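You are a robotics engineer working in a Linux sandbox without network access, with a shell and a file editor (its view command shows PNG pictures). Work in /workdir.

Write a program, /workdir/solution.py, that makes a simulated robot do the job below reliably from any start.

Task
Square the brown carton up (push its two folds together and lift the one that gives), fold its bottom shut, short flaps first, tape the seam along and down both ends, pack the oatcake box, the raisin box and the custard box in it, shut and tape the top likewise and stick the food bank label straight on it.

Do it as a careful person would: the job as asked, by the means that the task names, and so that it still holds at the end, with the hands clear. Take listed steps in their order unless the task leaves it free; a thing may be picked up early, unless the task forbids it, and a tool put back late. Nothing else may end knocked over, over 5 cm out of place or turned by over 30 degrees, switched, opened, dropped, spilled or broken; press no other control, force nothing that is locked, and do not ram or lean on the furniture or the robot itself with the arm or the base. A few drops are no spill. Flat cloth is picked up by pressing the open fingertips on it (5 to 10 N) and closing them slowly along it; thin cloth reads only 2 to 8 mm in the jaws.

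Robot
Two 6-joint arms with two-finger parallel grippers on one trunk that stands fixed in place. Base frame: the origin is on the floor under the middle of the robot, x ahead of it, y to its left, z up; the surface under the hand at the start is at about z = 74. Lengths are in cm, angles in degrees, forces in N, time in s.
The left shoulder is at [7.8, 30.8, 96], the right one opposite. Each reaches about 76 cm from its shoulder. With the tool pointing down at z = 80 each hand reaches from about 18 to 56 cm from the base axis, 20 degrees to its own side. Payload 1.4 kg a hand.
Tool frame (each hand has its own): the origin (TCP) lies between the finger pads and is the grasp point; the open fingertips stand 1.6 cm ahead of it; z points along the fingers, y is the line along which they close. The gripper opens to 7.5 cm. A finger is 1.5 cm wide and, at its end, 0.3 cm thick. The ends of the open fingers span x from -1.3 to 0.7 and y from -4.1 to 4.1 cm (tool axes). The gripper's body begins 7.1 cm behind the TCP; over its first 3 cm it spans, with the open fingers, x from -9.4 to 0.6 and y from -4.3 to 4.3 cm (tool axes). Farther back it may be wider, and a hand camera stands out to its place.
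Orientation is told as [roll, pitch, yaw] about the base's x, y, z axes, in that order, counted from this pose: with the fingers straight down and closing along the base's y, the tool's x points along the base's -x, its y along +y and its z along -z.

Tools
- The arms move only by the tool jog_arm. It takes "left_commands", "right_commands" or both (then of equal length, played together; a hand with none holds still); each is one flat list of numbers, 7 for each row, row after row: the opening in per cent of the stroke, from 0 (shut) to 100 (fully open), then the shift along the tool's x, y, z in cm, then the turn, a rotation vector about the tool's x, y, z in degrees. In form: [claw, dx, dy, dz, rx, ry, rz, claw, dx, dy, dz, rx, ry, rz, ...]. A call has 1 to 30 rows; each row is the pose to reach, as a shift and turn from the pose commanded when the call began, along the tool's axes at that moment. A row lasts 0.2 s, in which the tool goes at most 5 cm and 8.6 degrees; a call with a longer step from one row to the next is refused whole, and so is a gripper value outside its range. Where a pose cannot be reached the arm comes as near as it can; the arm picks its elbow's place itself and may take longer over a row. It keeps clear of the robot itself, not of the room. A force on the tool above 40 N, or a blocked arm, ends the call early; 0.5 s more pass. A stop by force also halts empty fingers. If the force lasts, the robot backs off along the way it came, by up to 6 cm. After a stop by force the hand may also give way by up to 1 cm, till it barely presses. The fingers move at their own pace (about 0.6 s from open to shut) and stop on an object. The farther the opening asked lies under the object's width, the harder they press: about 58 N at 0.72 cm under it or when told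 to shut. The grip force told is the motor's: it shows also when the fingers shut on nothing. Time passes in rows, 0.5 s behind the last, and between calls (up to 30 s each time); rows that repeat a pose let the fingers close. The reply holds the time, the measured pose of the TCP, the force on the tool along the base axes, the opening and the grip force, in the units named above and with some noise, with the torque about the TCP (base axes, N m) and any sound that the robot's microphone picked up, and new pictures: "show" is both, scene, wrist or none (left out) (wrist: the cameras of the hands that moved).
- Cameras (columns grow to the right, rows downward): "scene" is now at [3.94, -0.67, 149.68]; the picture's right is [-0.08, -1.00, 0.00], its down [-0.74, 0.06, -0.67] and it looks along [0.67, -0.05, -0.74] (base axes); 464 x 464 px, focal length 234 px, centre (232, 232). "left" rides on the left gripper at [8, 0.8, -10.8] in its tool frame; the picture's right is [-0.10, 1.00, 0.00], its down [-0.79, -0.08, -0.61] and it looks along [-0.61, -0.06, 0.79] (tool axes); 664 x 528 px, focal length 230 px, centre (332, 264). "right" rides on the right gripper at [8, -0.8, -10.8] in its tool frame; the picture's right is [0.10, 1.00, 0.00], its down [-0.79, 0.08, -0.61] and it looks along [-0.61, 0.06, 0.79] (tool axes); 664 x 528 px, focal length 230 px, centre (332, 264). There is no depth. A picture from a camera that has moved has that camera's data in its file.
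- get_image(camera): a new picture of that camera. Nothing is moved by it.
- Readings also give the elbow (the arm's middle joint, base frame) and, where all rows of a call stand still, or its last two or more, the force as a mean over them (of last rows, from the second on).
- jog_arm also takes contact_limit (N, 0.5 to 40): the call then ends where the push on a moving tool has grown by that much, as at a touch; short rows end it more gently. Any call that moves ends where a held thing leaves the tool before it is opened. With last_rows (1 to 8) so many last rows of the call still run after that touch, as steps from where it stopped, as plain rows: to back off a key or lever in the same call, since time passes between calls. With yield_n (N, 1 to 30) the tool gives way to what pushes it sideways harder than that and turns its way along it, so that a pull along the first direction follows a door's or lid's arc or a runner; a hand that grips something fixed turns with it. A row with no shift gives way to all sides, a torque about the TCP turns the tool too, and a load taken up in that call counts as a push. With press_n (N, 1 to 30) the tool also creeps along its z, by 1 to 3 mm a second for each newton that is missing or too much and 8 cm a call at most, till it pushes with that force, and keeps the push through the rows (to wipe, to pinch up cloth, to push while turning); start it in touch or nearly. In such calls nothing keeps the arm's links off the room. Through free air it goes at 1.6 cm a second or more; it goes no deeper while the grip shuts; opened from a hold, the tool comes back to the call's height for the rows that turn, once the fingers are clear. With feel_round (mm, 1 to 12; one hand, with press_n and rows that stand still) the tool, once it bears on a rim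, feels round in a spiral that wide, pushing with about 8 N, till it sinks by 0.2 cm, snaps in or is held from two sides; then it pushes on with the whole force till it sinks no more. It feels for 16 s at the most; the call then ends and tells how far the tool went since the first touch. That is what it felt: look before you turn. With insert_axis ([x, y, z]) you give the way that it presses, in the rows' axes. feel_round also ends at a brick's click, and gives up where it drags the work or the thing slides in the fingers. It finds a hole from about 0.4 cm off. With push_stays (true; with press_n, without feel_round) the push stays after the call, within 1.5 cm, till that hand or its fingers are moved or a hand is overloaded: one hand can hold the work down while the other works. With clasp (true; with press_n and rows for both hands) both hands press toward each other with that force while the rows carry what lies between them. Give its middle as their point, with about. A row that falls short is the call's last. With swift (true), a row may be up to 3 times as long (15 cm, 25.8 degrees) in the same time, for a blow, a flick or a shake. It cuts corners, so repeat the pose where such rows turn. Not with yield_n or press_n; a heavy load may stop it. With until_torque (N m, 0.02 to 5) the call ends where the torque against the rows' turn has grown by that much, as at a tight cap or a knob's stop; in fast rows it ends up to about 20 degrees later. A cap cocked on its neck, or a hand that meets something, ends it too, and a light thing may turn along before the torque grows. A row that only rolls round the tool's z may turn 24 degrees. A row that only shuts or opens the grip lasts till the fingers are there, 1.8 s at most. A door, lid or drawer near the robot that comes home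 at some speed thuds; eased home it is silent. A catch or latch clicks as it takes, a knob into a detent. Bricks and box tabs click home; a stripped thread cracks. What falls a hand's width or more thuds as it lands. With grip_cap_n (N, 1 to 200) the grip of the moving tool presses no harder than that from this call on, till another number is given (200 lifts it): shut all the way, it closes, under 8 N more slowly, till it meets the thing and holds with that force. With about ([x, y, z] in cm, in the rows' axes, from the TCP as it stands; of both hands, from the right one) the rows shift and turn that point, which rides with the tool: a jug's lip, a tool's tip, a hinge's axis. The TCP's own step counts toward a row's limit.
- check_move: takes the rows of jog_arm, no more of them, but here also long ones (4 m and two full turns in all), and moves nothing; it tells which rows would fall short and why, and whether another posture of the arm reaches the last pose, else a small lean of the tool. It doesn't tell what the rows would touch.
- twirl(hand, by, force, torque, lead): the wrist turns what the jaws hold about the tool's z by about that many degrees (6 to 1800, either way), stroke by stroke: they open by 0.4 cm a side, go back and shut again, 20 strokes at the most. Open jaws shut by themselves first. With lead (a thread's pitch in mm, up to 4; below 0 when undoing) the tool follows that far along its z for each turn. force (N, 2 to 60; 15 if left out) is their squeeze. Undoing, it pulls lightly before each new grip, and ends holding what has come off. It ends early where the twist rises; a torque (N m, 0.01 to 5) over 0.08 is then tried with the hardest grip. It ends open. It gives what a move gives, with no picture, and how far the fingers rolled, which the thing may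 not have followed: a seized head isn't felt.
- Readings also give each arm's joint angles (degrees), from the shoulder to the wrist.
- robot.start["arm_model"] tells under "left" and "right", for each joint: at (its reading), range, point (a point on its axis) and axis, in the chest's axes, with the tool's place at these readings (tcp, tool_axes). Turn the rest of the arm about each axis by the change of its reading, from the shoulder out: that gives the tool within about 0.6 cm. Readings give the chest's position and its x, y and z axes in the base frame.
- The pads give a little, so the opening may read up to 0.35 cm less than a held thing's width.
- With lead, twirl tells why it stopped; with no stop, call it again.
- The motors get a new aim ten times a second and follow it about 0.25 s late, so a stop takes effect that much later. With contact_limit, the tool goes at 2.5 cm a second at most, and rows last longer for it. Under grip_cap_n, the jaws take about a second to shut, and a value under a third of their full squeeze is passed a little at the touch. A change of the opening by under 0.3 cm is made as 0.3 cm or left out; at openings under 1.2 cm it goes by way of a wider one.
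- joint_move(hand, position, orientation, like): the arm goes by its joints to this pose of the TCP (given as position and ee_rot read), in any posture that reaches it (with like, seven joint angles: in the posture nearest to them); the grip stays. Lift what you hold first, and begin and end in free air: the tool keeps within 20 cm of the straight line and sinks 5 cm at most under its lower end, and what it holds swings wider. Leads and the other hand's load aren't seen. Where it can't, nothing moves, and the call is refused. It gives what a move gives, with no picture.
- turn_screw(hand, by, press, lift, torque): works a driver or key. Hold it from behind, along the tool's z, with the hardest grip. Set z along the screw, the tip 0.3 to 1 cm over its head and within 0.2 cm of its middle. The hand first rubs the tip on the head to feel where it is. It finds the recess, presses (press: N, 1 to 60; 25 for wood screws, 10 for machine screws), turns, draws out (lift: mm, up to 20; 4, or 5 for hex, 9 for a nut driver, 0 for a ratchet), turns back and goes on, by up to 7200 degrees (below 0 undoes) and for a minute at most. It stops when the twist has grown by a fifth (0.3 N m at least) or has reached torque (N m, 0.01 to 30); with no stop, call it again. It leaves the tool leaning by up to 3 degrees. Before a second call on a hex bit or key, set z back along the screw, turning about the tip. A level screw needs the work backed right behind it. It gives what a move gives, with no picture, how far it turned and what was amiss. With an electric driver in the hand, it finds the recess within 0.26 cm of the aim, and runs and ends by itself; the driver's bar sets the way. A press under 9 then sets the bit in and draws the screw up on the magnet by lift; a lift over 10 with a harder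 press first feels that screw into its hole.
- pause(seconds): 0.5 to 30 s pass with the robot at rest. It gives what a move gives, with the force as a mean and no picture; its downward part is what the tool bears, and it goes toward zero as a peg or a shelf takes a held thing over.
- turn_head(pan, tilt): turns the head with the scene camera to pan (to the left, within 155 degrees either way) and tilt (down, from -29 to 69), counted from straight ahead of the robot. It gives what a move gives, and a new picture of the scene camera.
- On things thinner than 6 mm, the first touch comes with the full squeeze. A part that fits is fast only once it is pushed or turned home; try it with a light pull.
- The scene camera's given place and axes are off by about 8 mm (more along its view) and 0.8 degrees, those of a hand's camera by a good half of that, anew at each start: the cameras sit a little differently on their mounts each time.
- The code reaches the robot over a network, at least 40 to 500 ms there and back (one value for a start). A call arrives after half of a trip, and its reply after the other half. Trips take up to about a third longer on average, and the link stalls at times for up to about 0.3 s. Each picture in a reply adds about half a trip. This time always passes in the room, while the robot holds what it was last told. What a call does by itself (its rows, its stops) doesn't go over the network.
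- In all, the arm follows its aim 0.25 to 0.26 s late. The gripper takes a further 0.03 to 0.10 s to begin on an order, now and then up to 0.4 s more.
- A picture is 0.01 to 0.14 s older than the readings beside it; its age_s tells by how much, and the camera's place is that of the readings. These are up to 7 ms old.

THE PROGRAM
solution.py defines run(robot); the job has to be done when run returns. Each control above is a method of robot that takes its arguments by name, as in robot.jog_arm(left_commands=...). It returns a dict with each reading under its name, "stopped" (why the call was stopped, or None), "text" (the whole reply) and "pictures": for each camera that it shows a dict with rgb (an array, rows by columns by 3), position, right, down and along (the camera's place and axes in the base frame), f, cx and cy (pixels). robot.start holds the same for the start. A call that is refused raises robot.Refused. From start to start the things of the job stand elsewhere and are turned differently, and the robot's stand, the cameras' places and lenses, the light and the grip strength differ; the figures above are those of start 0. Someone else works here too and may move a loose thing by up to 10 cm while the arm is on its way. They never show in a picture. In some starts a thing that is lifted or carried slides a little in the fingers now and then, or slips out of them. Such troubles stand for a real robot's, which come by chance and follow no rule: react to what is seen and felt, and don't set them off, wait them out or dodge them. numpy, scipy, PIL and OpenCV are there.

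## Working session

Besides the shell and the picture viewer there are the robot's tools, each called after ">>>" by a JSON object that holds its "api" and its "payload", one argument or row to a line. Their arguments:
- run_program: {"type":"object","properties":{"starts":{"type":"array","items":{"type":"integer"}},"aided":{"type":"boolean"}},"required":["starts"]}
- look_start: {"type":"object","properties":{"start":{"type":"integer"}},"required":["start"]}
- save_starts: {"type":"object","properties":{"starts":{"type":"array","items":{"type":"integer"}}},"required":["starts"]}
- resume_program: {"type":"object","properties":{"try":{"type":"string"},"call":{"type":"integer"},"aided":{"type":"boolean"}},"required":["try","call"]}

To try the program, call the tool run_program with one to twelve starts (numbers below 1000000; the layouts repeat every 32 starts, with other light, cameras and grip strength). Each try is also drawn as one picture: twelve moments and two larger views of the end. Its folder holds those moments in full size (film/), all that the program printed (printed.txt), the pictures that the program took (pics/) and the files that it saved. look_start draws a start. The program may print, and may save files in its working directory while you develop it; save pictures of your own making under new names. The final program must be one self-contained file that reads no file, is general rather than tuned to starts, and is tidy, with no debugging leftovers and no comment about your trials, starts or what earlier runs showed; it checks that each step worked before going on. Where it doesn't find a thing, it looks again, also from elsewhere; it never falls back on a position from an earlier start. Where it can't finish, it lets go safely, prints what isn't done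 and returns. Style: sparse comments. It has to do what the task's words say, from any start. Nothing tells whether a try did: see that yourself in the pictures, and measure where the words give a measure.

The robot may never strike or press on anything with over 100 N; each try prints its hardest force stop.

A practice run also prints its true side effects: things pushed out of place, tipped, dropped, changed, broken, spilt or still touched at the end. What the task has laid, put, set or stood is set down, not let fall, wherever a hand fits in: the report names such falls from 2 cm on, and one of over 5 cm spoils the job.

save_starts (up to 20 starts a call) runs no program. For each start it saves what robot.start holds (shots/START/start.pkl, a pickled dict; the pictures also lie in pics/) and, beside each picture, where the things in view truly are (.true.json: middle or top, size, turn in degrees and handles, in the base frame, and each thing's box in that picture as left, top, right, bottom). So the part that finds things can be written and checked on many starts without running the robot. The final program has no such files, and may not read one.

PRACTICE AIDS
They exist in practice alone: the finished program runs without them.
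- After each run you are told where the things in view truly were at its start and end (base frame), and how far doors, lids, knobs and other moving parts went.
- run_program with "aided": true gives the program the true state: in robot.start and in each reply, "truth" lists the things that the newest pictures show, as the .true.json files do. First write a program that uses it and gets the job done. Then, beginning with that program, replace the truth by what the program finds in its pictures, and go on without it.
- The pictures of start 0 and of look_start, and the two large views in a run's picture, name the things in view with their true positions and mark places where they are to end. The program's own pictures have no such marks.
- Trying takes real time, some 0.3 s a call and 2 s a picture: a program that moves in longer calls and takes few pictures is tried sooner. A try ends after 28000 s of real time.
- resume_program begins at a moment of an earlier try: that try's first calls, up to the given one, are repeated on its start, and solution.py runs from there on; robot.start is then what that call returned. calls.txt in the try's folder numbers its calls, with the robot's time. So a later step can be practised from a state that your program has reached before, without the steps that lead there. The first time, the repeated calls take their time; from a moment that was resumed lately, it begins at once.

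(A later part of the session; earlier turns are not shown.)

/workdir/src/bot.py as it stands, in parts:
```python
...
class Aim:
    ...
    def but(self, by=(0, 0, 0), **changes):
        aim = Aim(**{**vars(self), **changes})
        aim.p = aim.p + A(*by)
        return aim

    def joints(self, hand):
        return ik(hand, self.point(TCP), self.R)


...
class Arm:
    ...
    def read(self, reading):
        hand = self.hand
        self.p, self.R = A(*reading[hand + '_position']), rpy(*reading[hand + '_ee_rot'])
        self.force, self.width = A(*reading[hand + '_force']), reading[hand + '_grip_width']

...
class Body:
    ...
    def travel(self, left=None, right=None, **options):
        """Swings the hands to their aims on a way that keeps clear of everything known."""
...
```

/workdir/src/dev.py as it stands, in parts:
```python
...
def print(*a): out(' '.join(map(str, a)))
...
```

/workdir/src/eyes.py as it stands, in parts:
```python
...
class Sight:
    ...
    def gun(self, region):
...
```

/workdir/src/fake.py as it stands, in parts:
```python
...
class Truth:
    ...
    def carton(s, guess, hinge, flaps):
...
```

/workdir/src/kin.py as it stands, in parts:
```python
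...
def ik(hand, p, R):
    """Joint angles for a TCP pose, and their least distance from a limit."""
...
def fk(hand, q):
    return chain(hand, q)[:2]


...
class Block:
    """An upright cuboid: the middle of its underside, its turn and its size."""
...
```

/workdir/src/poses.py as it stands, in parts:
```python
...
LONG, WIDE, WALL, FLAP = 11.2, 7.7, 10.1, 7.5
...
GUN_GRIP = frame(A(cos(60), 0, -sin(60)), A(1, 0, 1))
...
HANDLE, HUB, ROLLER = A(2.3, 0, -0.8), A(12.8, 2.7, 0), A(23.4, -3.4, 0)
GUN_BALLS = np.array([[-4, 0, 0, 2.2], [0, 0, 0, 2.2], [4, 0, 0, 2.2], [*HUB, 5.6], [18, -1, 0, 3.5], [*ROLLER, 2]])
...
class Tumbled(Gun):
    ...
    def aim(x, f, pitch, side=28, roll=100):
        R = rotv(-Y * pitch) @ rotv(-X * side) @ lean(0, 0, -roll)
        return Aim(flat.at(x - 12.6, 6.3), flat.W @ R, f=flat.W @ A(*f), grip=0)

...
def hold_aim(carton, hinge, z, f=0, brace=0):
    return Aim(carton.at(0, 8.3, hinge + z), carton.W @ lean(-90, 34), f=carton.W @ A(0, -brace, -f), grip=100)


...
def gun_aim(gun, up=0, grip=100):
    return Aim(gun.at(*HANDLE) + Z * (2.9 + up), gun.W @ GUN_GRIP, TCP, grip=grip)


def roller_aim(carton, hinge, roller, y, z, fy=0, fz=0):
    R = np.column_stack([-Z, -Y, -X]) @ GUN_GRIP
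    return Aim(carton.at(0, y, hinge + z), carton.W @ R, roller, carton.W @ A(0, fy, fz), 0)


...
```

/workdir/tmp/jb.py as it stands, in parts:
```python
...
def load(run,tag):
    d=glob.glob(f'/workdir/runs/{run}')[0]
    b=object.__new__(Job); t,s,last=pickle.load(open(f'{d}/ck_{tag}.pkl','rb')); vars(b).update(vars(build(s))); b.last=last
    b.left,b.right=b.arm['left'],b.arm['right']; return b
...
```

```bash
cd /workdir && cat src/kin.py mk.py ed.py lg.sh src/x1.py; cat tmp/jb.py; ls runs | tail -30
```

```text
import re
from itertools import combinations, permutations, product, zip_longest

import cv2
import numpy as np
from scipy.optimize import least_squares
from scipy.spatial.transform import Rotation as Rot

X, Y, Z = np.eye(3)
DOWN = np.diag([-1.0, 1.0, -1.0])


def A(*v):
    return np.array(v, float)


def norm(v):
    return float(np.linalg.norm(v))


def unit(v):
    return np.asarray(v, float) / norm(v)


def sin(a):
    return np.sin(np.radians(a))


def cos(a):
    return np.cos(np.radians(a))


def wrap(a, period=360):
    return (a + period / 2) % period - period / 2


def heading(v):
    return float(np.degrees(np.arctan2(v[1], v[0])))


def rotv(v):
    return cv2.Rodrigues(np.radians(np.asarray(v, float)))[0]


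def logr(R):
    return Rot.from_matrix(R).as_rotvec(degrees=True)


def rpy(r, p, y):
    return rotv(Z * y) @ rotv(Y * p) @ rotv(X * r) @ DOWN


def to_rpy(R):
    return Rot.from_matrix(R @ DOWN).as_euler('xyz', degrees=True)


def frame(z, x):
    z = unit(z)
    x = unit(x - z * np.dot(x, z))
    return np.column_stack([x, np.cross(z, x), z])


def lean(way, tilt, roll=0):
    """Fingers tilted from straight down toward a heading, then rolled."""
    return rotv(Z * way) @ rotv(-Y * tilt) @ rotv(Z * roll) @ DOWN


# ---------------------------------------------------------------- arm model

SIDE = {'left': 1, 'right': -1}
UPPER, FORE, BEND, WRIST, HAND, CRANK = 26.4, 25.22, 13.76, 7.4, 16.55, 4.45
LIMITS = np.array([[-148, 173], [-88, 118], [28, 175], [-88, 88], [2, 178], [-118, 118]], float)
STIFFNESS = A(80, 80, 80, 10, 10, 10)
FRICTION = A(0.33, 0.52, 0.55, 0.6, 0.52, 0.35)


def ik(hand, p, R):
    """Joint angles for a TCP pose, and their least distance from a limit."""
    s, z = SIDE[hand], R[:, 2]
    w = p - CRANK * R[:, 0] - HAND * z - A(6, 30 * s, 96)
    az = np.arctan2(w[1], w[0])
    e, n = A(np.cos(az), np.sin(az), 0), A(-np.sin(az), np.cos(az), 0)
    side = np.arcsin(np.clip(z @ n, -1, 1))
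    pitch = (np.arctan2(z @ e, z[2]) + 0.5) % (2 * np.pi) - 0.5
    r = np.hypot(w[0], w[1]) - 2 - WRIST * np.sin(pitch)
    v = w[2] - WRIST * np.cos(pitch)
    elbow = np.arccos(np.clip((r * r + v * v - UPPER ** 2 - FORE ** 2) / (2 * UPPER * FORE), -1, 1))
    shoulder = np.arctan2(r, v) - np.arctan2(FORE * np.sin(elbow), UPPER + FORE * np.cos(elbow))
    x0 = np.cos(pitch) * e - np.sin(pitch) * Z
    roll = np.arctan2(R[:, 0] @ np.cross(z, x0), R[:, 0] @ x0)
    q = np.degrees([-s * az, shoulder, elbow, pitch - shoulder - elbow, s * side, -s * roll])
    q += [0, 0, BEND, -BEND, 90, 0]
    return q, min(*(q - LIMITS[:, 0]), *(LIMITS[:, 1] - q), 3 * (UPPER + FORE - 0.4 - np.hypot(r, v)))


def chain(hand, q):
    """TCP pose, and a point and the axis of each joint."""
    s = SIDE[hand]
    e, n = A(cos(q[0]), -s * sin(q[0]), 0), A(s * sin(q[0]), cos(q[0]), 0)
    pitch, side, roll = q[1] + q[2] + q[3], s * (q[4] - 90), -s * q[5]
    p0 = A(6, 30 * s, 96)
    p1 = p0 + 2 * e
    p2 = p1 + UPPER * (sin(q[1]) * e + cos(q[1]) * Z)
    p3 = p2 + FORE * (sin(q[1] + q[2] - BEND) * e + cos(q[1] + q[2] - BEND) * Z)
    d = sin(pitch) * e + cos(pitch) * Z
    p4 = p3 + WRIST * d
    z, x0 = cos(side) * d + sin(side) * n, cos(pitch) * e - sin(pitch) * Z
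    x = cos(roll) * x0 + sin(roll) * np.cross(z, x0)
    R = np.column_stack([x, np.cross(z, x), z])
    return p4 + CRANK * x + HAND * z, R, np.array([p0, p1, p2, p3, p4, p4]), np.array([-s * Z, n, n, n, -s * x0, -s * z])


def fk(hand, q):
    return chain(hand, q)[:2]


def give(hand, q, point, force):
    """Degrees by which the joints must be aimed further to exert a force at a point."""
    points, axes = chain(hand, q)[2:]
    return np.degrees(np.cross(axes, point - points) @ force / 100 / STIFFNESS)



# ---------------------------------------------------------------- arm shape

PLATE = A(16, 87)
FINGER = np.array([[-0.3, 0.1, 1.0, 0.6], [-0.6, 0.3, -0.6, 0.9], [-0.6, 0.6, -2.6, 1.2], [-2.6, 0.6, -2.6, 1.1],
                   [-1, 1, -5, 1.7], [-4.2, 1, -5, 1.7]])
PALM = np.array([[x, y, -7.4, 1.6] for x in (-0.9, -4.4, -7.9) for y in (-2.8, 0, 2.8)]
                + [[-4.4, 0, -11.5, 3], [-4.4, 0, -16.5, 3.2], [1.5, 0, -12.2, 0.9], [5, 0, -12, 0.9], [8.5, 0, -11.6, 1.9]])


def balls(hand, q, width=0):
    """The hand and forearm as spheres (x, y, z, radius); the fingers come first."""
    p, R, joints, axes = chain(hand, q)
    finger = FINGER + [0, width / 2, 0, 0]
    tool = np.vstack([finger, finger * [1, -1, 1, 1], PALM])
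    arm = [[*(joints[4] + SIDE[hand] * axes[4] * 6.5), 3.8], [*joints[3], 3.8]]
    arm += [[*(joints[2] + (joints[3] - joints[2]) * t), 3.5] for t in (0, 0.3, 0.55, 0.8)]
    return np.vstack([np.column_stack([p + tool[:, :3] @ R.T, tool[:, 3]]), arm])


def off_plate(s):
    d = s[:, [0, 2]] - PLATE
    return (np.linalg.norm(np.maximum(d, 0), axis=1) + np.minimum(d.max(1), 0) - s[:, 3]).min()


def apart(a, b):
    return (np.linalg.norm(a[:, None, :3] - b[None, :, :3], axis=2) - a[:, None, 3] - b[None, :, 3]).min()


class Block:
    """An upright cuboid: the middle of its underside, its turn and its size."""

    def __init__(self, foot, yaw, size):
        self.foot, self.yaw, self.size, self.W = A(*foot), yaw, A(*size), rotv(Z * yaw)

    def at(self, x=0, y=0, z=0):
        return self.foot + self.W @ A(x, y, z)

    def corners(self):
        return np.array([self.at(*(self.size * (x, y, z))) for z in (0, 1)
                         for x, y in ((0.5, 0.5), (0.5, -0.5), (-0.5, -0.5), (-0.5, 0.5))])

    def rim(self):
        """Points round the lower edge, as spheres of no size."""
        c = self.corners()[:4] + Z
        points = np.vstack([np.linspace(a, b, int(norm(b - a) / 2) + 2) for a, b in zip(c, np.roll(c, 1, 0))])
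        return np.column_stack([points, np.zeros(len(points))])

    def gap(self, s):
        d = np.abs((s[:, :3] - self.at(z=self.size[2] / 2)) @ self.W) - self.size / 2
        return (np.linalg.norm(np.maximum(d, 0), axis=1) + np.minimum(d.max(1), 0) - s[:, 3]).min()
import sys,glob,os,pickle,base64,subprocess
# mk.py [RUN@tag] [until=tag] [loud=a,b] [files...]
os.chdir('/workdir'); extra="RESUME = None\n"; opt=dict(until='',loud='',tries='2'); files=[]
for a in sys.argv[1:]:
    if '@' in a:
        run,tag=a.split('@'); d=[r for r in sorted(glob.glob('runs/*')) if os.path.basename(r).startswith(run)][0]
        raw=open(f'{d}/ck_{tag}.pkl','rb').read(); t=pickle.loads(raw)[0]
        calls=[l.split() for l in open(d+'/calls.txt') if l[0].isdigit()]
        n=min(calls,key=lambda c:abs(float(c[1])-t)); print('resume',os.path.basename(d),'call',n,t)
        extra=f"RESUME = {base64.b64encode(raw).decode()!r}\nSTAGE = {tag!r}\n"
    elif '=' in a: k,v=a.split('='); opt[k]=v
    else: files.append(a)
open('solution.py','w').write(''.join(open(f'src/{f}.py').read() for f in ['kin','bot','poses','eyes','dev','job','main']+files)+extra+f"TRIES = {opt['tries']}\nUNTIL = {opt['until']!r}\nLOUD = {tuple(opt['loud'].split(','))!r}\n")
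subprocess.run(['python3','-m','py_compile','solution.py']); subprocess.run(['date'])
class F:
    def __init__(s,n): s.p=f'/workdir/src/{n}.py'; s.t=open(s.p).read()
    def r(s,a,b):
        assert s.t.count(a)==1,(s.t.count(a),a); s.t=s.t.replace(a,b); return s.w()
    def span(s,a,z,b):
        i=s.t.index(a); j=s.t.index(z,i+1); s.t=s.t[:i]+b+s.t[j:]; return s.w()
    def w(s): open(s.p,'w').write(s.t); return s
# lg.sh run start pattern [n] [width]
grep -E "$3" /workdir/runs/$1_start$2/full.txt | cut -c1-${5:-150} | tail -${4:-30}

def run(robot):
    print(robot.start['right_position'], robot.start['right_grip_width'], robot.start['text'][-300:])
    for i in range(6):
        r = robot.get_image(camera='scene')
        print([(t['centre'], t['yaw'], t['tilt']) for t in r.get('truth', []) if 'gun' in t['name']])
exec(open('/workdir/tmp/base.py').read())
os.chdir('/workdir/tmp')
exec(open('/workdir/src/dev.py').read()); exec(open('/workdir/src/job.py').read()); print=_print
def load(run,tag):
    d=glob.glob(f'/workdir/runs/{run}')[0]
    b=object.__new__(Job); t,s,last=pickle.load(open(f'{d}/ck_{tag}.pkl','rb')); vars(b).update(vars(build(s))); b.last=last
    b.left,b.right=b.arm['left'],b.arm['right']; return b
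def shots(run):
    d=f'/workdir/runs/{run}'; calls=[l.split() for l in open(d+'/calls.txt') if l[0].isdigit()]
    s=[c for c in calls if c[3] in('get_image','turn_head')]
    pics=sorted((f for f in map(os.path.basename,glob.glob(d+'/pics/*.png')) if not f.startswith('000')),key=lambda f:int(f.split('_')[0]))
    return [(float(c[1]),p[:-4]) for c,p in zip(s[::-1][:len(pics)][::-1],pics)]
def at(run,tag,t=None):
    b=load(run,tag); t=t or b.last['t']+0.4
    b.k=min((s for s in shots(run) if 'scene' in s[1]),key=lambda s:abs(s[0]-t))[1]
    view=View(pic(run,b.k),b.mount['scene'])
    arms = np.vstack([b.shape(h, ik(h, arm.p, arm.R)[0]) for h, arm in b.arm.items()])
    b.sight=Sight(view,table_shade(view)[0],arms); return b
119_start25
119_start26
119_start29
119_start30
119_start4
119_start9
120_start22
121_start22
122_start12
123_start12
124_start12
125_start12
126_start20
127_start10
127_start11
127_start14
127_start15
127_start16
127_start18
127_start29
127_start3
127_start30
127_start4
127_start6
127_start7
128_start30
129_start11
129_start15
129_start18
130_start15
```

```bash
cd /workdir && ./lg.sh 127 6 "crs|short|==" 45 190; cat tmp/base.py
```

```text
[crs t152] 60 0.29 5.90 0 [-1.4 -1.4] bro[31.5, 0.0, 86.6] y-90 t90 Le[-0.1 1.1 -0.3] Re[-0.5 -1.4 -0.5] btf=3 lbf=50 lw=87 rbf=50
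[crs t154] 75 0.30 6.50 0 [-1. -1.] bro[31.7, 0.0, 86.6] y-90 t90 Le[0. 1.2 0.1] Re[-0.3 -1.4 -0.2] btf=4 lbf=69 lw=87 rbf=69
[crs t155] 92 0.05 7.00 0 [-0.5 -0.5] bro[32.1, 0.0, 86.6] y-90 t90 Le[0.4 1.3 0. ] Re[0.2 -1.6 0.2] btf=8 ftf=-2 lbf=107 lw=87 rbf=102
[crs t156] 110 0.52 4 0 [0. 0.] bro[32.5, 0.0, 86.6] y-90 t90 Le[0.7 0.3 -0. ] Re[0.5 -1.3 1.8] btf=10 ftf=-3 lbf=125 lw=87 rbf=103
[crs t157] 110 -0.93 4.90 0 [0. 1.9] bro[31.7, 0.1, 86.6] y-91 t90 Le[0.3 0.5 -0.6] Re[0.1 -0.8 -0.9] btf=4 ftf=2 lbf=133 lw=87 rbf=136
[crs t158] 130 -0.64 3.30 0 [0.4 1.9] bro[31.5, 0.1, 86.6] y-91 t90 Le[0.1 0.3 -0.1] Re[-0.2 -0.5 -0.9] btf=3 ftf=2 lbf=149 lw=87 rbf=154
[crs t159] 147 0.34 2.10 0 [0.9 1.3] bro[31.5, 0.0, 86.6] y-91 t90 Le[0. -0.4 0.5] Re[-0.3 0.2 -0.1] btf=3 ftf=2 lbf=157 lw=87 rbf=160
[crs t160] 159 1.16 2.70 0 [1.4 0.9] bro[31.7, -0.2, 86.6] y-90 t90 Le[0.1 -1.1 0.9] Re[-0.1 0.9 0.4] btf=4 lbf=159 lw=88 rbf=162
[crs t161] 159 1.05 4.80 0 [2.1 0.9] bro[31.8, -0.4, 86.6] y-90 t90 Le[0.2 -1.  0.8] Re[-0.1 0.8 0.4] btf=4 lbf=159 lw=89 rbf=162
[crs t162] 159 0.97 6.70 0 [2.8 0.9] bro[31.8, -0.4, 86.6] y-90 t90 Le[0.1 -1.  0.8] Re[-0.1 0.7 0.3] btf=4 lbf=159 lw=89 rbf=162
[short t170] Le[0.1 0. -0.3] Re[-0.1 -0.1 -0.1] lbf=96 lw=89 rbf=98
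== short1 175.4
[short t212] Le[0. -0.4 0.1] Re[-0.2 0.1 -0.2] bbf=41 lbf=96 lw=88 rbf=98
[short t279] Le[0.1 0.1 -0.1] Re[0. -0.1 -0.3] bbf=53 fbf=53 ftf=2 lbf=96 lw=87 rbf=98
== long1 284.0
== tape1 393.0
== tape2 570.5
== topple 593.0
== upright 623.3
== pack1 661.0
== pack2 696.4
== pack3 729.4
[crs t743] 14 -0.83 4 0 [0. 0.] bro[31.8, -1.1, 79.2] y90 t90 Le[0.2 -1.1 0.1] Re[-0.1 0.7 0. ] ltf=15 lw=87 rtf=9
[crs t744] 24 -0.02 2.50 0 [0.4 0.3] bro[31.8, -1.1, 79.2] y90 t90 Le[0.2 -0.3 0.3] Re[-0.1 -0.1 0.2] ltf=18 lw=87 rtf=11
[crs t745] 34 0.38 2.50 0 [0.9 0.5] bro[31.8, -1.1, 79.2] y90 t90 Le[0.1 -0.  0.2] Re[-0.2 -0.8 -0. ] ltf=22 lw=87 rtf=17
[crs t746] 46 0.47 3.20 0 [0.9 0.2] bro[31.8, -1.1, 79.2] y90 t90 Le[-0.5 1.2 -0.6] Re[-0.4 -0.9 -0.2] ltf=36 lw=87 rtf=20
[crs t747] 46 0.41 4.00 0 [-0.4 -0.7] bro[31.8, -1.1, 79.2] y90 t90 Le[-0.5 1.2 -0.6] Re[-0.5 -0.8 -0.3] ltf=37 lw=87 rtf=21
[crs t748] 60 0.47 4.70 0 [-1.4 -1.4] bro[31.8, -1.1, 79.2] y90 t90 Le[-0.9 2.4 -0.6] Re[-0.5 -0.9 -0.2] ltf=53 lw=87 rtf=25
[crs t748] 60 0.31 5.60 0 [-1. -1.] bro[31.8, -1.1, 79.2] y90 t90 Le[-1.1 2.5 -0.8] Re[-0.5 -0.8 -0.3] ltf=54 lw=87 rtf=25
[crs t750] 75 -0.05 6.20 0 [-1. -1.] bro[31.9, -1.8, 79.2] y91 t90 Le[-1.2 3.5 -1.1] Re[-0.3 -1.2 -0.3] ltf=73 lw=87 rtf=23
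[crs t750] 92 -0.46 6.10 0 [-0.5 -0.5] bro[31.9, -1.8, 79.2] y91 t90 Le[-1.2 4. -0.2] Re[-0.2 -1.5 -0.5] ltf=105 lw=87 rtf=23
[crs t752] 110 0.04 4 0 [0.] bro[31.9, -1.8, 79.2] y91 t90 Le[-1.1 3.9 1.4] Re[-0.3 -0.3 -0.6] ltf=114 lw=87 rtf=23
[crs t753] 130 -2.57 4.10 0 [2.1] bro[32.2, -3.4, 79.2] y91 t90 Le[-0.2 2.9 -0.9] Re[-0.3 -0.6 -0.8] ltf=111 lw=87 rtf=37
[crs t754] 147 -1.56 2.00 0 [3.] bro[32.2, -3.4, 79.2] y91 t90 Le[-0.1 2.  0.3] Re[-0.3 -0.7 -0.9] ltf=112 lw=87 rtf=43
[crs t755] 159 -1.16 2.00 0 [3.] bro[32.2, -3.4, 79.2] y91 t90 Le[0.2 1.4 0.5] Re[-0.3 -0.7 -0.9] ltf=112 lw=87 rtf=47
[short t764] Le[-0.1 0.2 -0.1] Re[-0.2 -0.1 -0.3] ltf=65 lw=87 rtf=25
== short2 768.2
[short t849] Le[-0.1 0.2 -0.4] Re[0.1 0. -0.2] ltf=79 lw=88 rtf=25
[short t1060] Le[-0.1 0.2 -0.3] Re[-0.1 0. -0.2] ltf=80 lw=88 rtf=24
[short t1167] Le[-0.  0.1 -0.3] Re[0. -0.1 -0.2] ltf=80 lw=88 rtf=24
[short t1390] Le[-0.1 0.1 -0.3] Re[-0.1 0.1 -0.2] ltf=80 lw=88 rtf=24
[short t1618] Le[-0.1 0.2 -0.1] Re[-0.1 -0.1 -0.1] ltf=80 lw=88 rtf=24
[short t1732] Le[-0.1 0.1 -0.1] Re[0.  0. -0.2] ltf=80 lw=88 rtf=24
[short t1841] Le[-0.1 0.2 -0.1] Re[-0.2 -0.1 -0.2] ltf=80 lw=88 rtf=24
[short t1955] Le[-0.2 0.2 -0.2] Re[-0. -0.2 -0.1] ltf=80 lw=88 rtf=24
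import sys
exec(''.join(open(f'/workdir/src/{f}.py').read() for f in ['kin','bot','poses','eyes']))
np.set_printoptions(precision=1, suppress=True, linewidth=200)
import json,glob,pickle,os
from PIL import Image
def pic(run,name):
    f=sorted(glob.glob(f'/workdir/runs/{run}*/pics/{name}*.png'))[0] if not str(run).startswith('shots') else f'/workdir/{run}/pics/000_{name}.png'
    d=json.load(open(f[:-4]+'.json')); d['rgb']=np.array(Image.open(f).convert('RGB')); return d
def save(ims,cols=2,f='/workdir/tmp/m.png'):
    ims=[np.uint8(np.clip(i if i.ndim==3 else np.dstack([i*255]*3),0,255)) for i in ims]
    h=max(i.shape[0] for i in ims); w=max(i.shape[1] for i in ims); M=np.zeros((h*((len(ims)+cols-1)//cols),w*cols,3),np.uint8)
    for k,i in enumerate(ims): M[k//cols*h:k//cols*h+i.shape[0],k%cols*w:k%cols*w+i.shape[1]]=i
    Image.fromarray(M).save(f)
```

```bash
cd /workdir && sed -n '/== tape2/,/== pack1/p' runs/127_start18/full.txt | cut -c1-210 | head -40; grep -E "feeder|== room" runs/127_start18/full.txt | tail -3 | cut -c1-200; for s in 4 6 7 10 14 16 29; do echo $s; sed -n '/== tape2/,/== topple/p' runs/127_start$s/full.txt | grep -E "toppled|clasp|carton" | tail -3| cut -c1-150; done
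```

```text
== tape2 563.4
[survey t563] fee[63.9 9.4]34 oat[26.4 42.4]90 cus[36.2 43.5]-88 rai[45.3 44.1]90 gun[33.3 -59.8]23 lw=89
[carton t563] [38.1 -0.9] 0.00 h18.0 a0 fit1.00 lw=89
[survey t563] fee[63.8 9.3]34 oat[26.4 42.4]-90 cus[36.2 43.5]-88 rai[45.3 44.2]88 gun[33.3 -59.7]23 lw=89
[carton t563] [38.1 -1. ] 0.00 h18.0 a0 fit1.00 lw=89
[unmoved t569] carton [0.1 0. ] -0.70 1.00 Le[-0.2 -0.2 -0.1] Re[-0.1 0.1 -0. ] btf=2 lbf=94 lw=89 rbf=93
[clasp t574] -0.20 Le[-0.1 0.2 0.1] Re[0. -0.  0.1] lbf=93 lw=89 rbf=93
[toppled t580] Le[0.6 -0.3 1.8] Re[0.6 -0.1 0.9] lbf=93 lw=89 rbf=93
[survey t586] fee[63.8 9.3]34 oat[26.4 42.4]90 cus[36.1 43.5]-88 rai[45.3 44.2]87 gun[33.3 -59.7]23 
[carton t586] [48.7 -0.8] 7.50 h15.8 a8 fit0.89 
== topple 585.8
[survey t586] fee[63.8 9.3]34 oat[26.4 42.4]-89 cus[36.2 43.5]-88 rai[45.3 44.1]88 gun[33.4 -59.8]24 
[carton t586] [47.3 -0.9] 7.50 h18.1 a8 fit0.90 
== upright 585.8
[survey t586] fee[63.8 9.3]34 oat[26.4 42.4]90 cus[36.2 43.6]-88 rai[45.3 44.2]88 gun[33.3 -59.7]23 
[carton t586] [47.3 -0.9] 7.10 h18.1 a7 fit0.90 
[unmoved t593] carton [0.9 0.2] 0.00 0.91 Le[0.3 -0.1 0.5] Re[-0.  0.3 0.4] lbf=93 lw=89 rbf=93
[survey t608] fee[63.9 9.5]33 oat[26.4 42.4]-90 cus[36.1 43.5]-88 rai[45.3 44.2]88 gun[33.4 -59.8]24 
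[carton t608] [36.8 -1.7] -0.80 h18.1 a-1 fit0.98 
[unmoved t614] carton [0. 0.] -0.70 0.97 Le[-0.1 0. -0.1] Re[-0.1 0.  0.1] lbf=92 lw=89 rbf=92
[survey t625] fee[63.9 9.4]34 oat[26.4 42.4]-90 cus[36.1 43.6]-89 rai[45.3 44.2]88 gun[33.4 -59.7]24 
[carton t625] [38.3 -1.8] -2.20 h18.1 a-2 fit0.98 
[unmoved t628] oat[26.7, 42.2, 76.0] y90 t0 [-0. -0.7] 0.50 Le[0.1 -0.1 -0. ] rbf=92
[box t634] oat[26.5, 42.2, 76.0] y90 t0 5.57 Le[0. -0. -0.1] 
[unmoved t644] carton [0.2 0.2] 1.20 0.96 Le[0.  0. -0.4] lbf=92 lw=89
[pack t647] oat[38.2, -1.8, 91.8] y-92 t5 Le[0.1 0.1 4.6] btf=5 lbf=92 lw=89
[pack t649] oat[38.3, -1.8, 91.8] y-92 t7 Le[0.3 -0.  7.5] btf=12 lbf=92 lw=89
[pack t650] oat[38.4, -1.9, 91.7] y-92 t4 Le[2.8 2. 7.7] btf=10 lbf=92 lw=89
[pack t651] oat[38.3, -1.9, 91.7] y-92 t4 Le[3.4 2.1 9.5] btf=11 lbf=92 lw=89
[pack t652] oat[38.3, -1.8, 91.8] y-92 t5 Le[3.4 3.2 10. ] btf=13 lbf=92 lw=89
  ! t654 stopped in row 2 (left hand): the force on the tool passed its limit at 42 N (the readings are from after the stop); the commanded pose is now the measured one
pack: an arm was stopped
[align t674] left [0.1 0.8 3.4] [-0.2 3.4 -0.2] 
[align t675] left [-0.  0.  0.4] [-0.5 0.8 -0.1] 
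[survey t675] fee[63.9 9.4]34 cus[36.1 43.5]-89 rai[45.3 44.1]87 gun[33.3 -59.8]23 oat[25.7 40.5]-88 
[carton t675] [38.7 -1. ] -2.20 h18.1 a-2 fit0.97 
[unmoved t678] oat[25.9, 40.3, 76.0] y91 t0 [-0.2 -0.7] 0.60 Le[-0. -0.1 0. ] btf=4
[box t683] oat[25.7, 40.3, 76.0] y92 t0 5.62 Le[0.1 -0.1 -0.1] btf=4
[unmoved t693] carton [0.3 0.1] 1.10 0.95 Le[0.1 -0.2 -0.3] btf=4 lbf=92 lw=89
[pack t696] oat[38.5, -1.1, 91.8] y-91 t5 Le[0. 0. 4.1] btf=5 lbf=92 lw=89
[feeder t89] foo[62.2, 8.3, 81.6] y-57 t0 3.55 17.31 Re[1.3 0.3 1.7] lw=2
[feeder t90] foo[62.5, 8.5, 81.5] y-57 t0 3.91 19.07 Re[0.5 -0.1 0.2] lw=2
== room 98.3
4
[clasp t656] -0.46 Le[-0.2 -0.2 0.1] Re[0. 0.1 0.2] lbf=98 lw=88 rbf=96
[toppled t661] Le[0.1 -0.1 0.1] Re[0.1 -0.1 0.1] lbf=98 lw=88 rbf=95
[carton t667] [43.2 -0.6] -2.30 h15.8 a-2 fit1.00 
6
[clasp t581] -0.62 Le[-0.2 -0.4 0.3] Re[-0.2 0.2 0.1] lbf=96 lw=87 rbf=98
[toppled t587] Le[0.5 -0.1 0.7] Re[-0.1 0.1 0.4] lbf=96 lw=87 rbf=96
[carton t593] [42.1 -0.5] 3.80 h15.8 a4 fit1.00 
7
[clasp t609] -0.58 Le[-0. -0.2 0.2] Re[0.2 0.3 0.2] lbf=96 lw=87 rbf=95
[toppled t615] Le[0.2 -0.3 0.2] Re[0.1 0.2 -0. ] lbf=96 lw=87 rbf=95
[carton t621] [44.7 -0.5] -3.30 h15.8 a-3 fit1.00 
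10
[clasp t662] -0.27 Le[-0.3 -0.  0.1] Re[-0.1 -0.1 -0.1] lbf=96 ltf=5 lw=88 rbf=96
[toppled t668] Le[0.2 0. 0.4] Re[-0.1 0.1 0.1] lbf=94 ltf=5 lw=88 rbf=94
[carton t674] [43.3 -1. ] 0.80 h15.8 a1 fit1.00 
14
[clasp t753] -0.24 Le[-0.1 0.1 0.1] Re[-0.1 -0.1 -0. ] lbf=93 lw=88 rbf=95 rtf=-8
[toppled t759] Le[0.3 -0.1 0.8] Re[0.2 0.2 0.8] lbf=92 lw=88 rbf=94 rtf=-10
[carton t766] [40.7 -0.8] -4.10 h15.8 a-4 fit0.99 
16
[clasp t584] -0.45 Le[0.3 -0.  0.2] Re[-0.4 0.2 -0.1] lbf=98 lw=88 rbf=98
[toppled t590] Le[0.9 0.3 0.4] Re[0.1 0.1 0.2] lbf=97 lw=88 rbf=97
[carton t596] [45.5 -0.9] 3.00 h15.8 a3 fit1.00 
29
[clasp t690] -0.63 Le[0.1 -0.4 0.3] Re[0. 0.3 0.1] lbf=95 lw=88 rbf=99
[toppled t696] Le[0.5 0.1 0.2] Re[-0.  0.3 0.6] lbf=95 lw=88 rbf=98
[carton t703] [42.5 -0.6] 1.10 h15.8 a1 fit1.00 
```

```bash
cd /workdir && for f in runs/*/full.txt; do awk -v f=$f '/^==/{st=$2} /held thing left|slid/{print f, "after", st, substr($0,1,110)}' $f; done | sed 's/runs\///; s/\/full.txt//' | awk '{k=$1" "$3; if(!(k in s)){s[k]=1; print}}' | tail -70
```

```text
086_start27 after tape4   ! t999 stopped in row 7 (left hand): the held thing left the tool; the commanded pose is now the measured on
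089_start2 after clear   ! t96 stopped in row 10 (left hand): the held thing left the tool; the commanded pose is now the measured on
089_start8 after begin   ! t42 stopped in row 3 (left hand): the held thing left the tool; the commanded pose is now the measured one
096_start0 after long2   ! t866 stopped in row 6 (right hand): the held thing left the tool; the commanded pose is now the measured o
096_start0 after tape3   ! t1057 stopped in row 30 (right hand): the held thing left the tool; the commanded pose is now the measured
101_start18 after long1   ! t410 stopped in row 6 (right hand): the held thing left the tool; the commanded pose is now the measured o
101_start22 after long2   ! t1101 stopped in row 7 (right hand): the held thing left the tool; the commanded pose is now the measured 
101_start29 after square   ! t205 stopped in row 8 (right hand): the held thing left the tool; the commanded pose is now the measured o
101_start31 after begin   ! t21 stopped in row 3 (left hand): the held thing left the tool; the commanded pose is now the measured one
101_start5 after tape1   ! t663 stopped in row 5 (right hand): the held thing left the tool; the commanded pose is now the measured o
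104_start8 after begin   ! t19 stopped in row 3 (left hand): the held thing left the tool; the commanded pose is now the measured one
108_start18 after begin   ! t18 stopped in row 3 (left hand): the held thing left the tool; the commanded pose is now the measured one
108_start21 after long2   ! t971 stopped in row 30 (right hand): the held thing left the tool; the commanded pose is now the measured 
108_start29 after square   ! t176 stopped in row 8 (right hand): the held thing left the tool; the commanded pose is now the measured o
119_start17 after long1   ! t432 stopped in row 25 (right hand): the held thing left the tool; the commanded pose is now the measured 
119_start17 after tape3   ! t1196 stopped in row 25 (right hand): the held thing left the tool; the commanded pose is now the measured
119_start2 after tape4   ! t1155 stopped in row 4 (right hand): the held thing left the tool; the commanded pose is now the measured 
119_start22 after tape1   ! t1081 stopped in row 1 (right hand): the held thing left the tool; the commanded pose is now the measured 
119_start26 after upright   ! t1019 stopped in row 3 (left hand): the held thing left the tool; the commanded pose is now the measured o
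119_start29 after square   ! t227 stopped in row 7 (right hand): the held thing left the tool; the commanded pose is now the measured o
119_start9 after begin   ! t46 stopped in row 1 (left hand): the held thing left the tool; the commanded pose is now the measured one
119_start9 after upright   ! t722 stopped in row 1 (left hand): the held thing left the tool; the commanded pose is now the measured on
124_start12 after    ! t519 stopped in row 21 (right hand): the held thing left the tool; the commanded pose is now the measured 
127_start10 after tape4   ! t1254 stopped in row 4 (left hand): the held thing left the tool; the commanded pose is now the measured o
127_start11 after tape3   ! t1092 stopped in row 28 (right hand): the held thing left the tool; the commanded pose is now the measured
127_start15 after long1   ! t382 stopped in row 27 (right hand): the held thing left the tool; the commanded pose is now the measured 
127_start16 after pack2   ! t740 stopped in row 4 (left hand): the held thing left the tool; the commanded pose is now the measured on
130_start15 after  stopped in row 27 (right hand): the held thing left the tool; the commanded pose is now the measured one
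```

```bash
cd /workdir && for r in 096_start0 101_start18 101_start22 101_start5 119_start22 119_start17 108_start21 124_start12; do echo $r; grep -B1 -A3 "right hand): the held" runs/$r/full.txt | cut -c1-150 | grep -v "^--" | head -10; done; cat tmp/gunpath.py
```

```text
096_start0
[gun t863] 2.18 Le[0.5 -0.1 -0.2] Re[0.1 -0.4 0.9] btf=85 lw=88
  ! t866 stopped in row 6 (right hand): the held thing left the tool; the commanded pose is now the measured one
tape_end: an arm was stopped
[survey t875] fee[77. -2.2]27 gun[46.1 -65.5]27 
[survey t875] fee[77. -2.2]27 gun[46.1 -65.4]28 
  ! t1057 heard: thud
  ! t1057 stopped in row 30 (right hand): the held thing left the tool; the commanded pose is now the measured one
tape_end: an arm was stopped on its way
[survey t1066] fee[77. -2.1]26 gun[54.3 -53.6]88 
[unmoved t1071] tape gun [0. -0.6] -3.10 Re[0.2 -0.1 0.2] 
101_start18
[gun t408] 2.21 Le[0.5 0.1 -0.1] Re[-0.  0.2 0. ] bbf=80 lw=89
  ! t410 stopped in row 6 (right hand): the held thing left the tool; the commanded pose is now the measured one
tape_end: an arm was stopped
[survey t419] fee[64.  9.6]33 oat[28.3 46.9]1 cus[27.2 36.3]-88 rai[40.5 44.7]90 gun[33.5 -64.2]29 
[survey t419] fee[63.9 9.5]32 oat[28.4 46.8]1 cus[27.2 36.3]-88 rai[40.5 44.7]90 gun[33.4 -64.2]29 
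  ! t501 heard: thud
  ! t501 stopped in row 22 (right hand): the held thing left the tool; the commanded pose is now the measured one
tape_end: an arm was stopped on its way
[survey t510] fee[64.1 9.6]33 oat[28.4 46.8]1 cus[27.2 36.3]-89 rai[40.4 44.6]89 gun[59.1 -56.4]90 
[unmoved t515] tape gun [-0.2 -0. ] -1.70 Re[0. -0.  0.3] 
101_start22
  ! t1091 heard: snap
  ! t1101 stopped in row 7 (right hand): the held thing left the tool; the commanded pose is now the measured one
tape_end: an arm was stopped
[survey t1111] fee[63.5 7.2]-9 gun[40.9 -58.7]31 
[survey t1111] fee[63.4 7.3]-9 gun[40.9 -58.7]31 
101_start5
  ! t655 heard: snap
  ! t663 stopped in row 5 (right hand): the held thing left the tool; the commanded pose is now the measured one
tape_end: an arm was stopped
[survey t672] fee[65.  7.6]-37 cus[32.4 47.6]-89 oat[41.7 46.4]88 rai[32.6 33.7]-90 gun[48.8 -58.9]14 
[unmoved t676] tape gun [-0.9 1.4] -0.20 Re[-0.  0.2 0.1] 
119_start22
  ! t1081 heard: thud
  ! t1081 stopped in row 1 (right hand): the held thing left the tool; the commanded pose is now the measured one
tape_end: an arm was stopped on its way
[survey t1091] fee[63.  7.4]-9 cus[27.5 43. ]-90 rai[36.8 43.7]-90 oat[32.3 32. ]-1 gun[36.1 -38.8]80 lw=87
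[survey t1091] fee[63.  7.3]-9 cus[27.5 42.9]-90 rai[36.9 43.6]-90 oat[32.3 32. ]-1 gun[36.1 -38.8]80 lw=87
119_start17
  ! t432 heard: thud
  ! t432 stopped in row 25 (right hand): the held thing left the tool; the commanded pose is now the measured one
tape_end: an arm was stopped on its way
[survey t442] fee[61.8 -7.8]3 cus[31. 40.1]3 oat[31.5 32.2]4 rai[43.3 38.9]90 gun[35.8 -56.4]45 lw=87
[survey t442] fee[61.9 -7.8]2 cus[31. 40.2]4 oat[31.5 32.1]3 rai[43.3 38.8]-90 gun[35.7 -56.4]45 lw=87
  ! t1196 heard: thud
  ! t1196 stopped in row 25 (right hand): the held thing left the tool; the commanded pose is now the measured one
tape_end: an arm was stopped on its way
[survey t1205] fee[62.1 -7.9]4 gun[61.3 -54.6]96 
[unmoved t1211] tape gun [-0.1 -0.1] -3.00 Re[0.5 0.1 0.4] 
108_start21
  ! t971 heard: thud
  ! t971 stopped in row 30 (right hand): the held thing left the tool; the commanded pose is now the measured one
tape_end: an arm was stopped on its way
[survey t981] fee[72.5 15.3]-32 gun[63.7 -52.6]101 
[unmoved t985] tape gun [0.9 -0.9] -1.40 Re[-0.  0.1 0.4] lw=87
124_start12
  ! t519 heard: thud
  ! t519 stopped in row 21 (right hand): the held thing left the tool; the commanded pose is now the measured one
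tape_end: an arm was stopped on its way
TROUBLE tape1 an arm was stopped on its way 523.6
END tape1 523.6
exec(open('/workdir/tmp/jb.py').read())
import sys
def path(run,tag,back=False):
    b=load(run,tag); carton=b.things['carton']; gun=b.things['gun']
    def put(h,aim): a=b.arm[h]; a.q=aim.joints(h)[0]; a.aim=aim; a.p,a.R=fk(h,a.q); a.grip=aim.grip
    put('left',hold_aim(carton,b.hinge,0.4)); put('right',gun_aim(gun,10,0)); del b.things['gun']
    b.things['carton'] = Block(carton.foot, carton.yaw, (*carton.size[:2], b.hinge + 0.3))
    b.right.held = np.column_stack([(GUN_BALLS[:, :3] - HANDLE) @ GUN_GRIP, GUN_BALLS[:, 3]])
    roller=GUN_GRIP.T @ (ROLLER - HANDLE)
    def play(rows,**o):
        for i,(p,R,g) in enumerate(rows['right']):
            if i%3==0 or i==len(rows['right'])-1:
                G=R@GUN_GRIP.T; print(i,'tcp',p,'hub',p+G@(HUB-HANDLE),'roller',p+R@roller,'gx',G[:,0],'gz',G[:,2], ik('right',p,R)[0].round())
        return True
    b.play=play
    print(run,b.edge,carton.foot,gun.foot,gun.yaw)
    b.travel(right=roller_aim(carton,b.hinge,roller,-LONG-5,4.2),step=3,turn=6)
path('127_start15','long1'); path('127_start11','tape3')
```

```bash
cd /workdir && cat > tmp/gunpath2.py <<'EOF'
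exec(open('/workdir/tmp/jb.py').read())
import sys
def path(run,tag,mode):
    b=load(run,tag); carton=b.things['carton']; gun=b.things['gun']
    def put(h,aim): a=b.arm[h]; a.q=aim.joints(h)[0]; a.aim=aim; a.p,a.R=fk(h,a.q); a.grip=aim.grip
    put('left',hold_aim(carton,b.hinge,0.4)); put('right',gun_aim(gun,7,0)); del b.things['gun']
    b.things['carton'] = Block(carton.foot, carton.yaw, (*carton.size[:2], b.hinge + 0.3))
    b.right.held = np.column_stack([(GUN_BALLS[:, :3] - HANDLE) @ GUN_GRIP, GUN_BALLS[:, 3]])
    roller=GUN_GRIP.T @ (ROLLER - HANDLE)
    def play(rows,**o):
        for i,(p,R,g) in enumerate(rows['right']):
            if i%3==0 or i==len(rows['right'])-1:
                G=R@GUN_GRIP.T; q,m=ik('right',p,R); print(i,'tcp',p,'hub',p+G@(HUB-HANDLE),'roller',p+R@roller,'gx',G[:,0],'gz',G[:,2], q.round(),round(m))
        print('--'); return True
    b.play=play
    print(run,b.edge,carton.foot,gun.foot,gun.yaw)
    low=roller_aim(carton,0,roller,-LONG-9,6); low=low.but(X*max(b.edge+17-carton.foot[0],0))
    b.travel(right=low,step=3,turn=6)
    b.travel(right=roller_aim(carton,b.hinge,roller,-LONG-5,4.2),step=3,turn=6)
path('127_start15','long1',0); path('127_start11','tape3',0)
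EOF
python3 tmp/gunpath2.py
```

```text
127_start15 32.6 [40.4 -0.3 74. ] [ 56.5 -51.2  74. ] 34.293926180792425
0 tcp [ 58.9 -48.3  84.5] hub [ 65.2 -39.5  84.8] roller [ 77.2 -37.4  85.2] gx [ 0.8  0.6 -0. ] gz [-0.   0.1  1. ] [-30.  55.  66.  44.  65. 112.] 6
3 tcp [ 59.4 -44.2  87.9] hub [ 63.4 -34.2  86.8] roller [ 74.5 -29.1  87.7] gx [ 0.6  0.8 -0.1] gz [-0.2  0.3  0.9] [-25.  47.  72.  39.  69. 100.] 18
6 tcp [ 59.2 -40.2  91. ] hub [ 61.1 -29.9  88.1] roller [ 70.6 -22.3  88.7] gx [ 0.4  0.9 -0.2] gz [-0.4  0.4  0.8] [-20.  39.  78.  35.  74.  88.] 23
9 tcp [ 58.5 -36.6  94. ] hub [ 58.5 -26.9  89. ] roller [ 66.1 -17.4  88.5] gx [ 0.3  0.9 -0.4] gz [-0.5  0.5  0.7] [-15.  31.  84.  30.  78.  76.] 27
12 tcp [ 57.3 -33.3  96.8] hub [ 56.  -25.1  89.8] roller [ 61.7 -14.4  87.8] gx [ 0.1  0.8 -0.5] gz [-0.7  0.5  0.6] [-10.  23.  90.  25.  83.  64.] 32
15 tcp [ 55.7 -30.5  99.4] hub [ 53.9 -24.3  90.7] roller [ 57.8 -13.4  86.8] gx [ 0.   0.7 -0.7] gz [-0.8  0.4  0.4] [-6. 16. 97. 21. 87. 52.] 38
18 tcp [ 53.8 -28.2 102. ] hub [ 52.1 -24.3  92. ] roller [ 54.8 -13.9  86.1] gx [ 0.   0.5 -0.8] gz [-0.9  0.4  0.2] [ -1.   8. 103.  16.  92.  40.] 43
21 tcp [ 51.6 -26.3 104.5] hub [ 50.7 -24.9  93.7] roller [ 52.7 -15.7  86. ] gx [ 0.   0.3 -0.9] gz [-1.   0.3  0. ] [  4.  -0. 109.  12.  96.  28.] 49
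24 tcp [ 49.2 -24.9 106.9] hub [ 49.4 -25.8  96. ] roller [ 51.3 -18.2  86.7] gx [ 0.1  0.2 -1. ] gz [-1.   0.1 -0.1] [  9.  -8. 115.   7. 101.  15.] 55
27 tcp [ 48.4 -24.  105.3] hub [ 48.5 -26.5  94.7] roller [ 50.  -20.3  84.3] gx [ 0.1  0.  -1. ] gz [-1.   0.1 -0.1] [ 13.  -9. 119.   4. 104.   7.] 56
29 tcp [ 49.1 -23.9 100.5] hub [ 48.1 -26.6  90.1] roller [ 48.4 -20.7  79.4] gx [-0. -0. -1.] gz [-1.   0.1  0. ] [ 13.  -2. 119.   4. 104.   7.] 56
--
0 tcp [ 48.5 -23.1 104.3] hub [ 47.8 -25.6  93.8] roller [ 48.5 -19.5  83.2] gx [ 0.  0. -1.] gz [-1.   0.1 -0. ] [ 14.  -5. 115.  10. 105.   9.] 55
3 tcp [ 45.3 -21.5 112. ] hub [ 45.2 -23.9 101.4] roller [ 46.4 -17.5  91. ] gx [ 0.1  0.  -1. ] gz [-1.   0.1 -0.1] [ 19. -12. 105.  24. 109.  11.] 46
6 tcp [ 40.2 -21.2 118.9] hub [ 40.7 -23.3 108.3] roller [ 42.4 -16.6  98.2] gx [ 0.1  0.1 -1. ] gz [-1.   0.1 -0.1] [ 23. -19.  96.  38. 113.  14.] 37
9 tcp [ 37.8 -21.  120.6] hub [ 37.9 -23.1 110. ] roller [ 39.3 -16.6  99.8] gx [ 0.1  0.  -1. ] gz [-1.   0.1 -0.1] [ 26. -19.  89.  47. 115.  16.] 31
11 tcp [ 40.2 -19.8 116.9] hub [ 39.2 -22.5 106.4] roller [ 39.5 -16.5  95.8] gx [-0. -0. -1.] gz [-1.   0.1  0. ] [ 26. -13.  89.  47. 115.  16.] 31
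--
127_start11 27.85 [38.1 -1.7 74. ] [ 40.4 -57.8  74. ] 26.422732023276836
0 tcp [ 43.3 -55.4  84.1] hub [ 50.8 -47.5  84.4] roller [ 63.  -47.   84.7] gx [ 0.8  0.5 -0. ] gz [-0.   0.1  1. ] [-49.  37.  98.  35.  63. 100.] 18
3 tcp [ 45.4 -51.6  86.7] hub [ 50.6 -42.1  85.6] roller [ 62.2 -38.4  86.1] gx [ 0.7  0.7 -0.1] gz [-0.1  0.3  1. ] [-43.  31. 101.  32.  66.  89.] 29
6 tcp [ 46.8 -47.7  89.3] hub [ 49.7 -37.7  86.3] roller [ 60.  -31.1  86.5] gx [ 0.5  0.8 -0.2] gz [-0.3  0.4  0.9] [-36.  24. 104.  28.  70.  79.] 39
9 tcp [ 47.8 -43.9  91.8] hub [ 48.5 -34.3  86.8] roller [ 56.9 -25.5  86. ] gx [ 0.3  0.9 -0.4] gz [-0.5  0.5  0.7] [-29.  18. 107.  25.  74.  68.] 48
12 tcp [ 48.2 -40.3  94.2] hub [ 47.3 -31.9  87.3] roller [ 53.7 -21.7  85.1] gx [ 0.2  0.8 -0.6] gz [-0.6  0.5  0.6] [-23.  11. 111.  21.  78.  57.] 51
15 tcp [ 48.2 -36.8  96.8] hub [ 46.4 -30.4  88.2] roller [ 50.9 -19.7  84.1] gx [ 0.1  0.7 -0.7] gz [-0.8  0.5  0.4] [-16.   5. 114.  18.  82.  47.] 54
18 tcp [ 47.9 -33.6  99.4] hub [ 45.9 -29.5  89.5] roller [ 48.8 -19.2  83.6] gx [ 0.   0.5 -0.8] gz [-0.9  0.4  0.3] [-10.  -2. 117.  15.  86.  36.] 57
21 tcp [ 47.1 -30.6 102.1] hub [ 45.7 -28.9  91.4] roller [ 47.6 -19.6  83.8] gx [ 0.   0.4 -0.9] gz [-1.   0.3  0.1] [ -3.  -8. 120.  11.  90.  25.] 55
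24 tcp [ 46.  -27.9 104.9] hub [ 45.6 -28.4  94. ] roller [ 47.2 -20.5  84.9] gx [ 0.1  0.2 -1. ] gz [-1.   0.1 -0.1] [  3. -15. 123.   8.  94.  15.] 52
27 tcp [ 44.4 -25.5 107.8] hub [ 45.6 -28.   97.3] roller [ 47.4 -21.7  86.9] gx [ 0.2  0.  -1. ] gz [-1.  -0.  -0.2] [ 10. -21. 126.   5.  98.   4.] 49
30 tcp [ 46.  -25.3 100.5] hub [ 45.1 -28.1  90.1] roller [ 45.  -22.1  79.4] gx [-0. -0. -1.] gz [-1. -0.  0.] [ 10. -10. 126.   5.  98.   4.] 49
--
0 tcp [ 44.6 -23.9 103.9] hub [ 43.9 -26.6  93.4] roller [ 43.9 -20.4  82.8] gx [ 0.  0. -1.] gz [-1. -0. -0.] [ 13. -14. 122.  12. 101.   6.] 53
3 tcp [ 39.  -21.3 110.4] hub [ 38.3 -24.   99.9] roller [ 38.3 -17.8  89.3] gx [ 0.  0. -1.] gz [-1. -0. -0.] [ 22. -23. 113.  31. 109.  11.] 53
--
```

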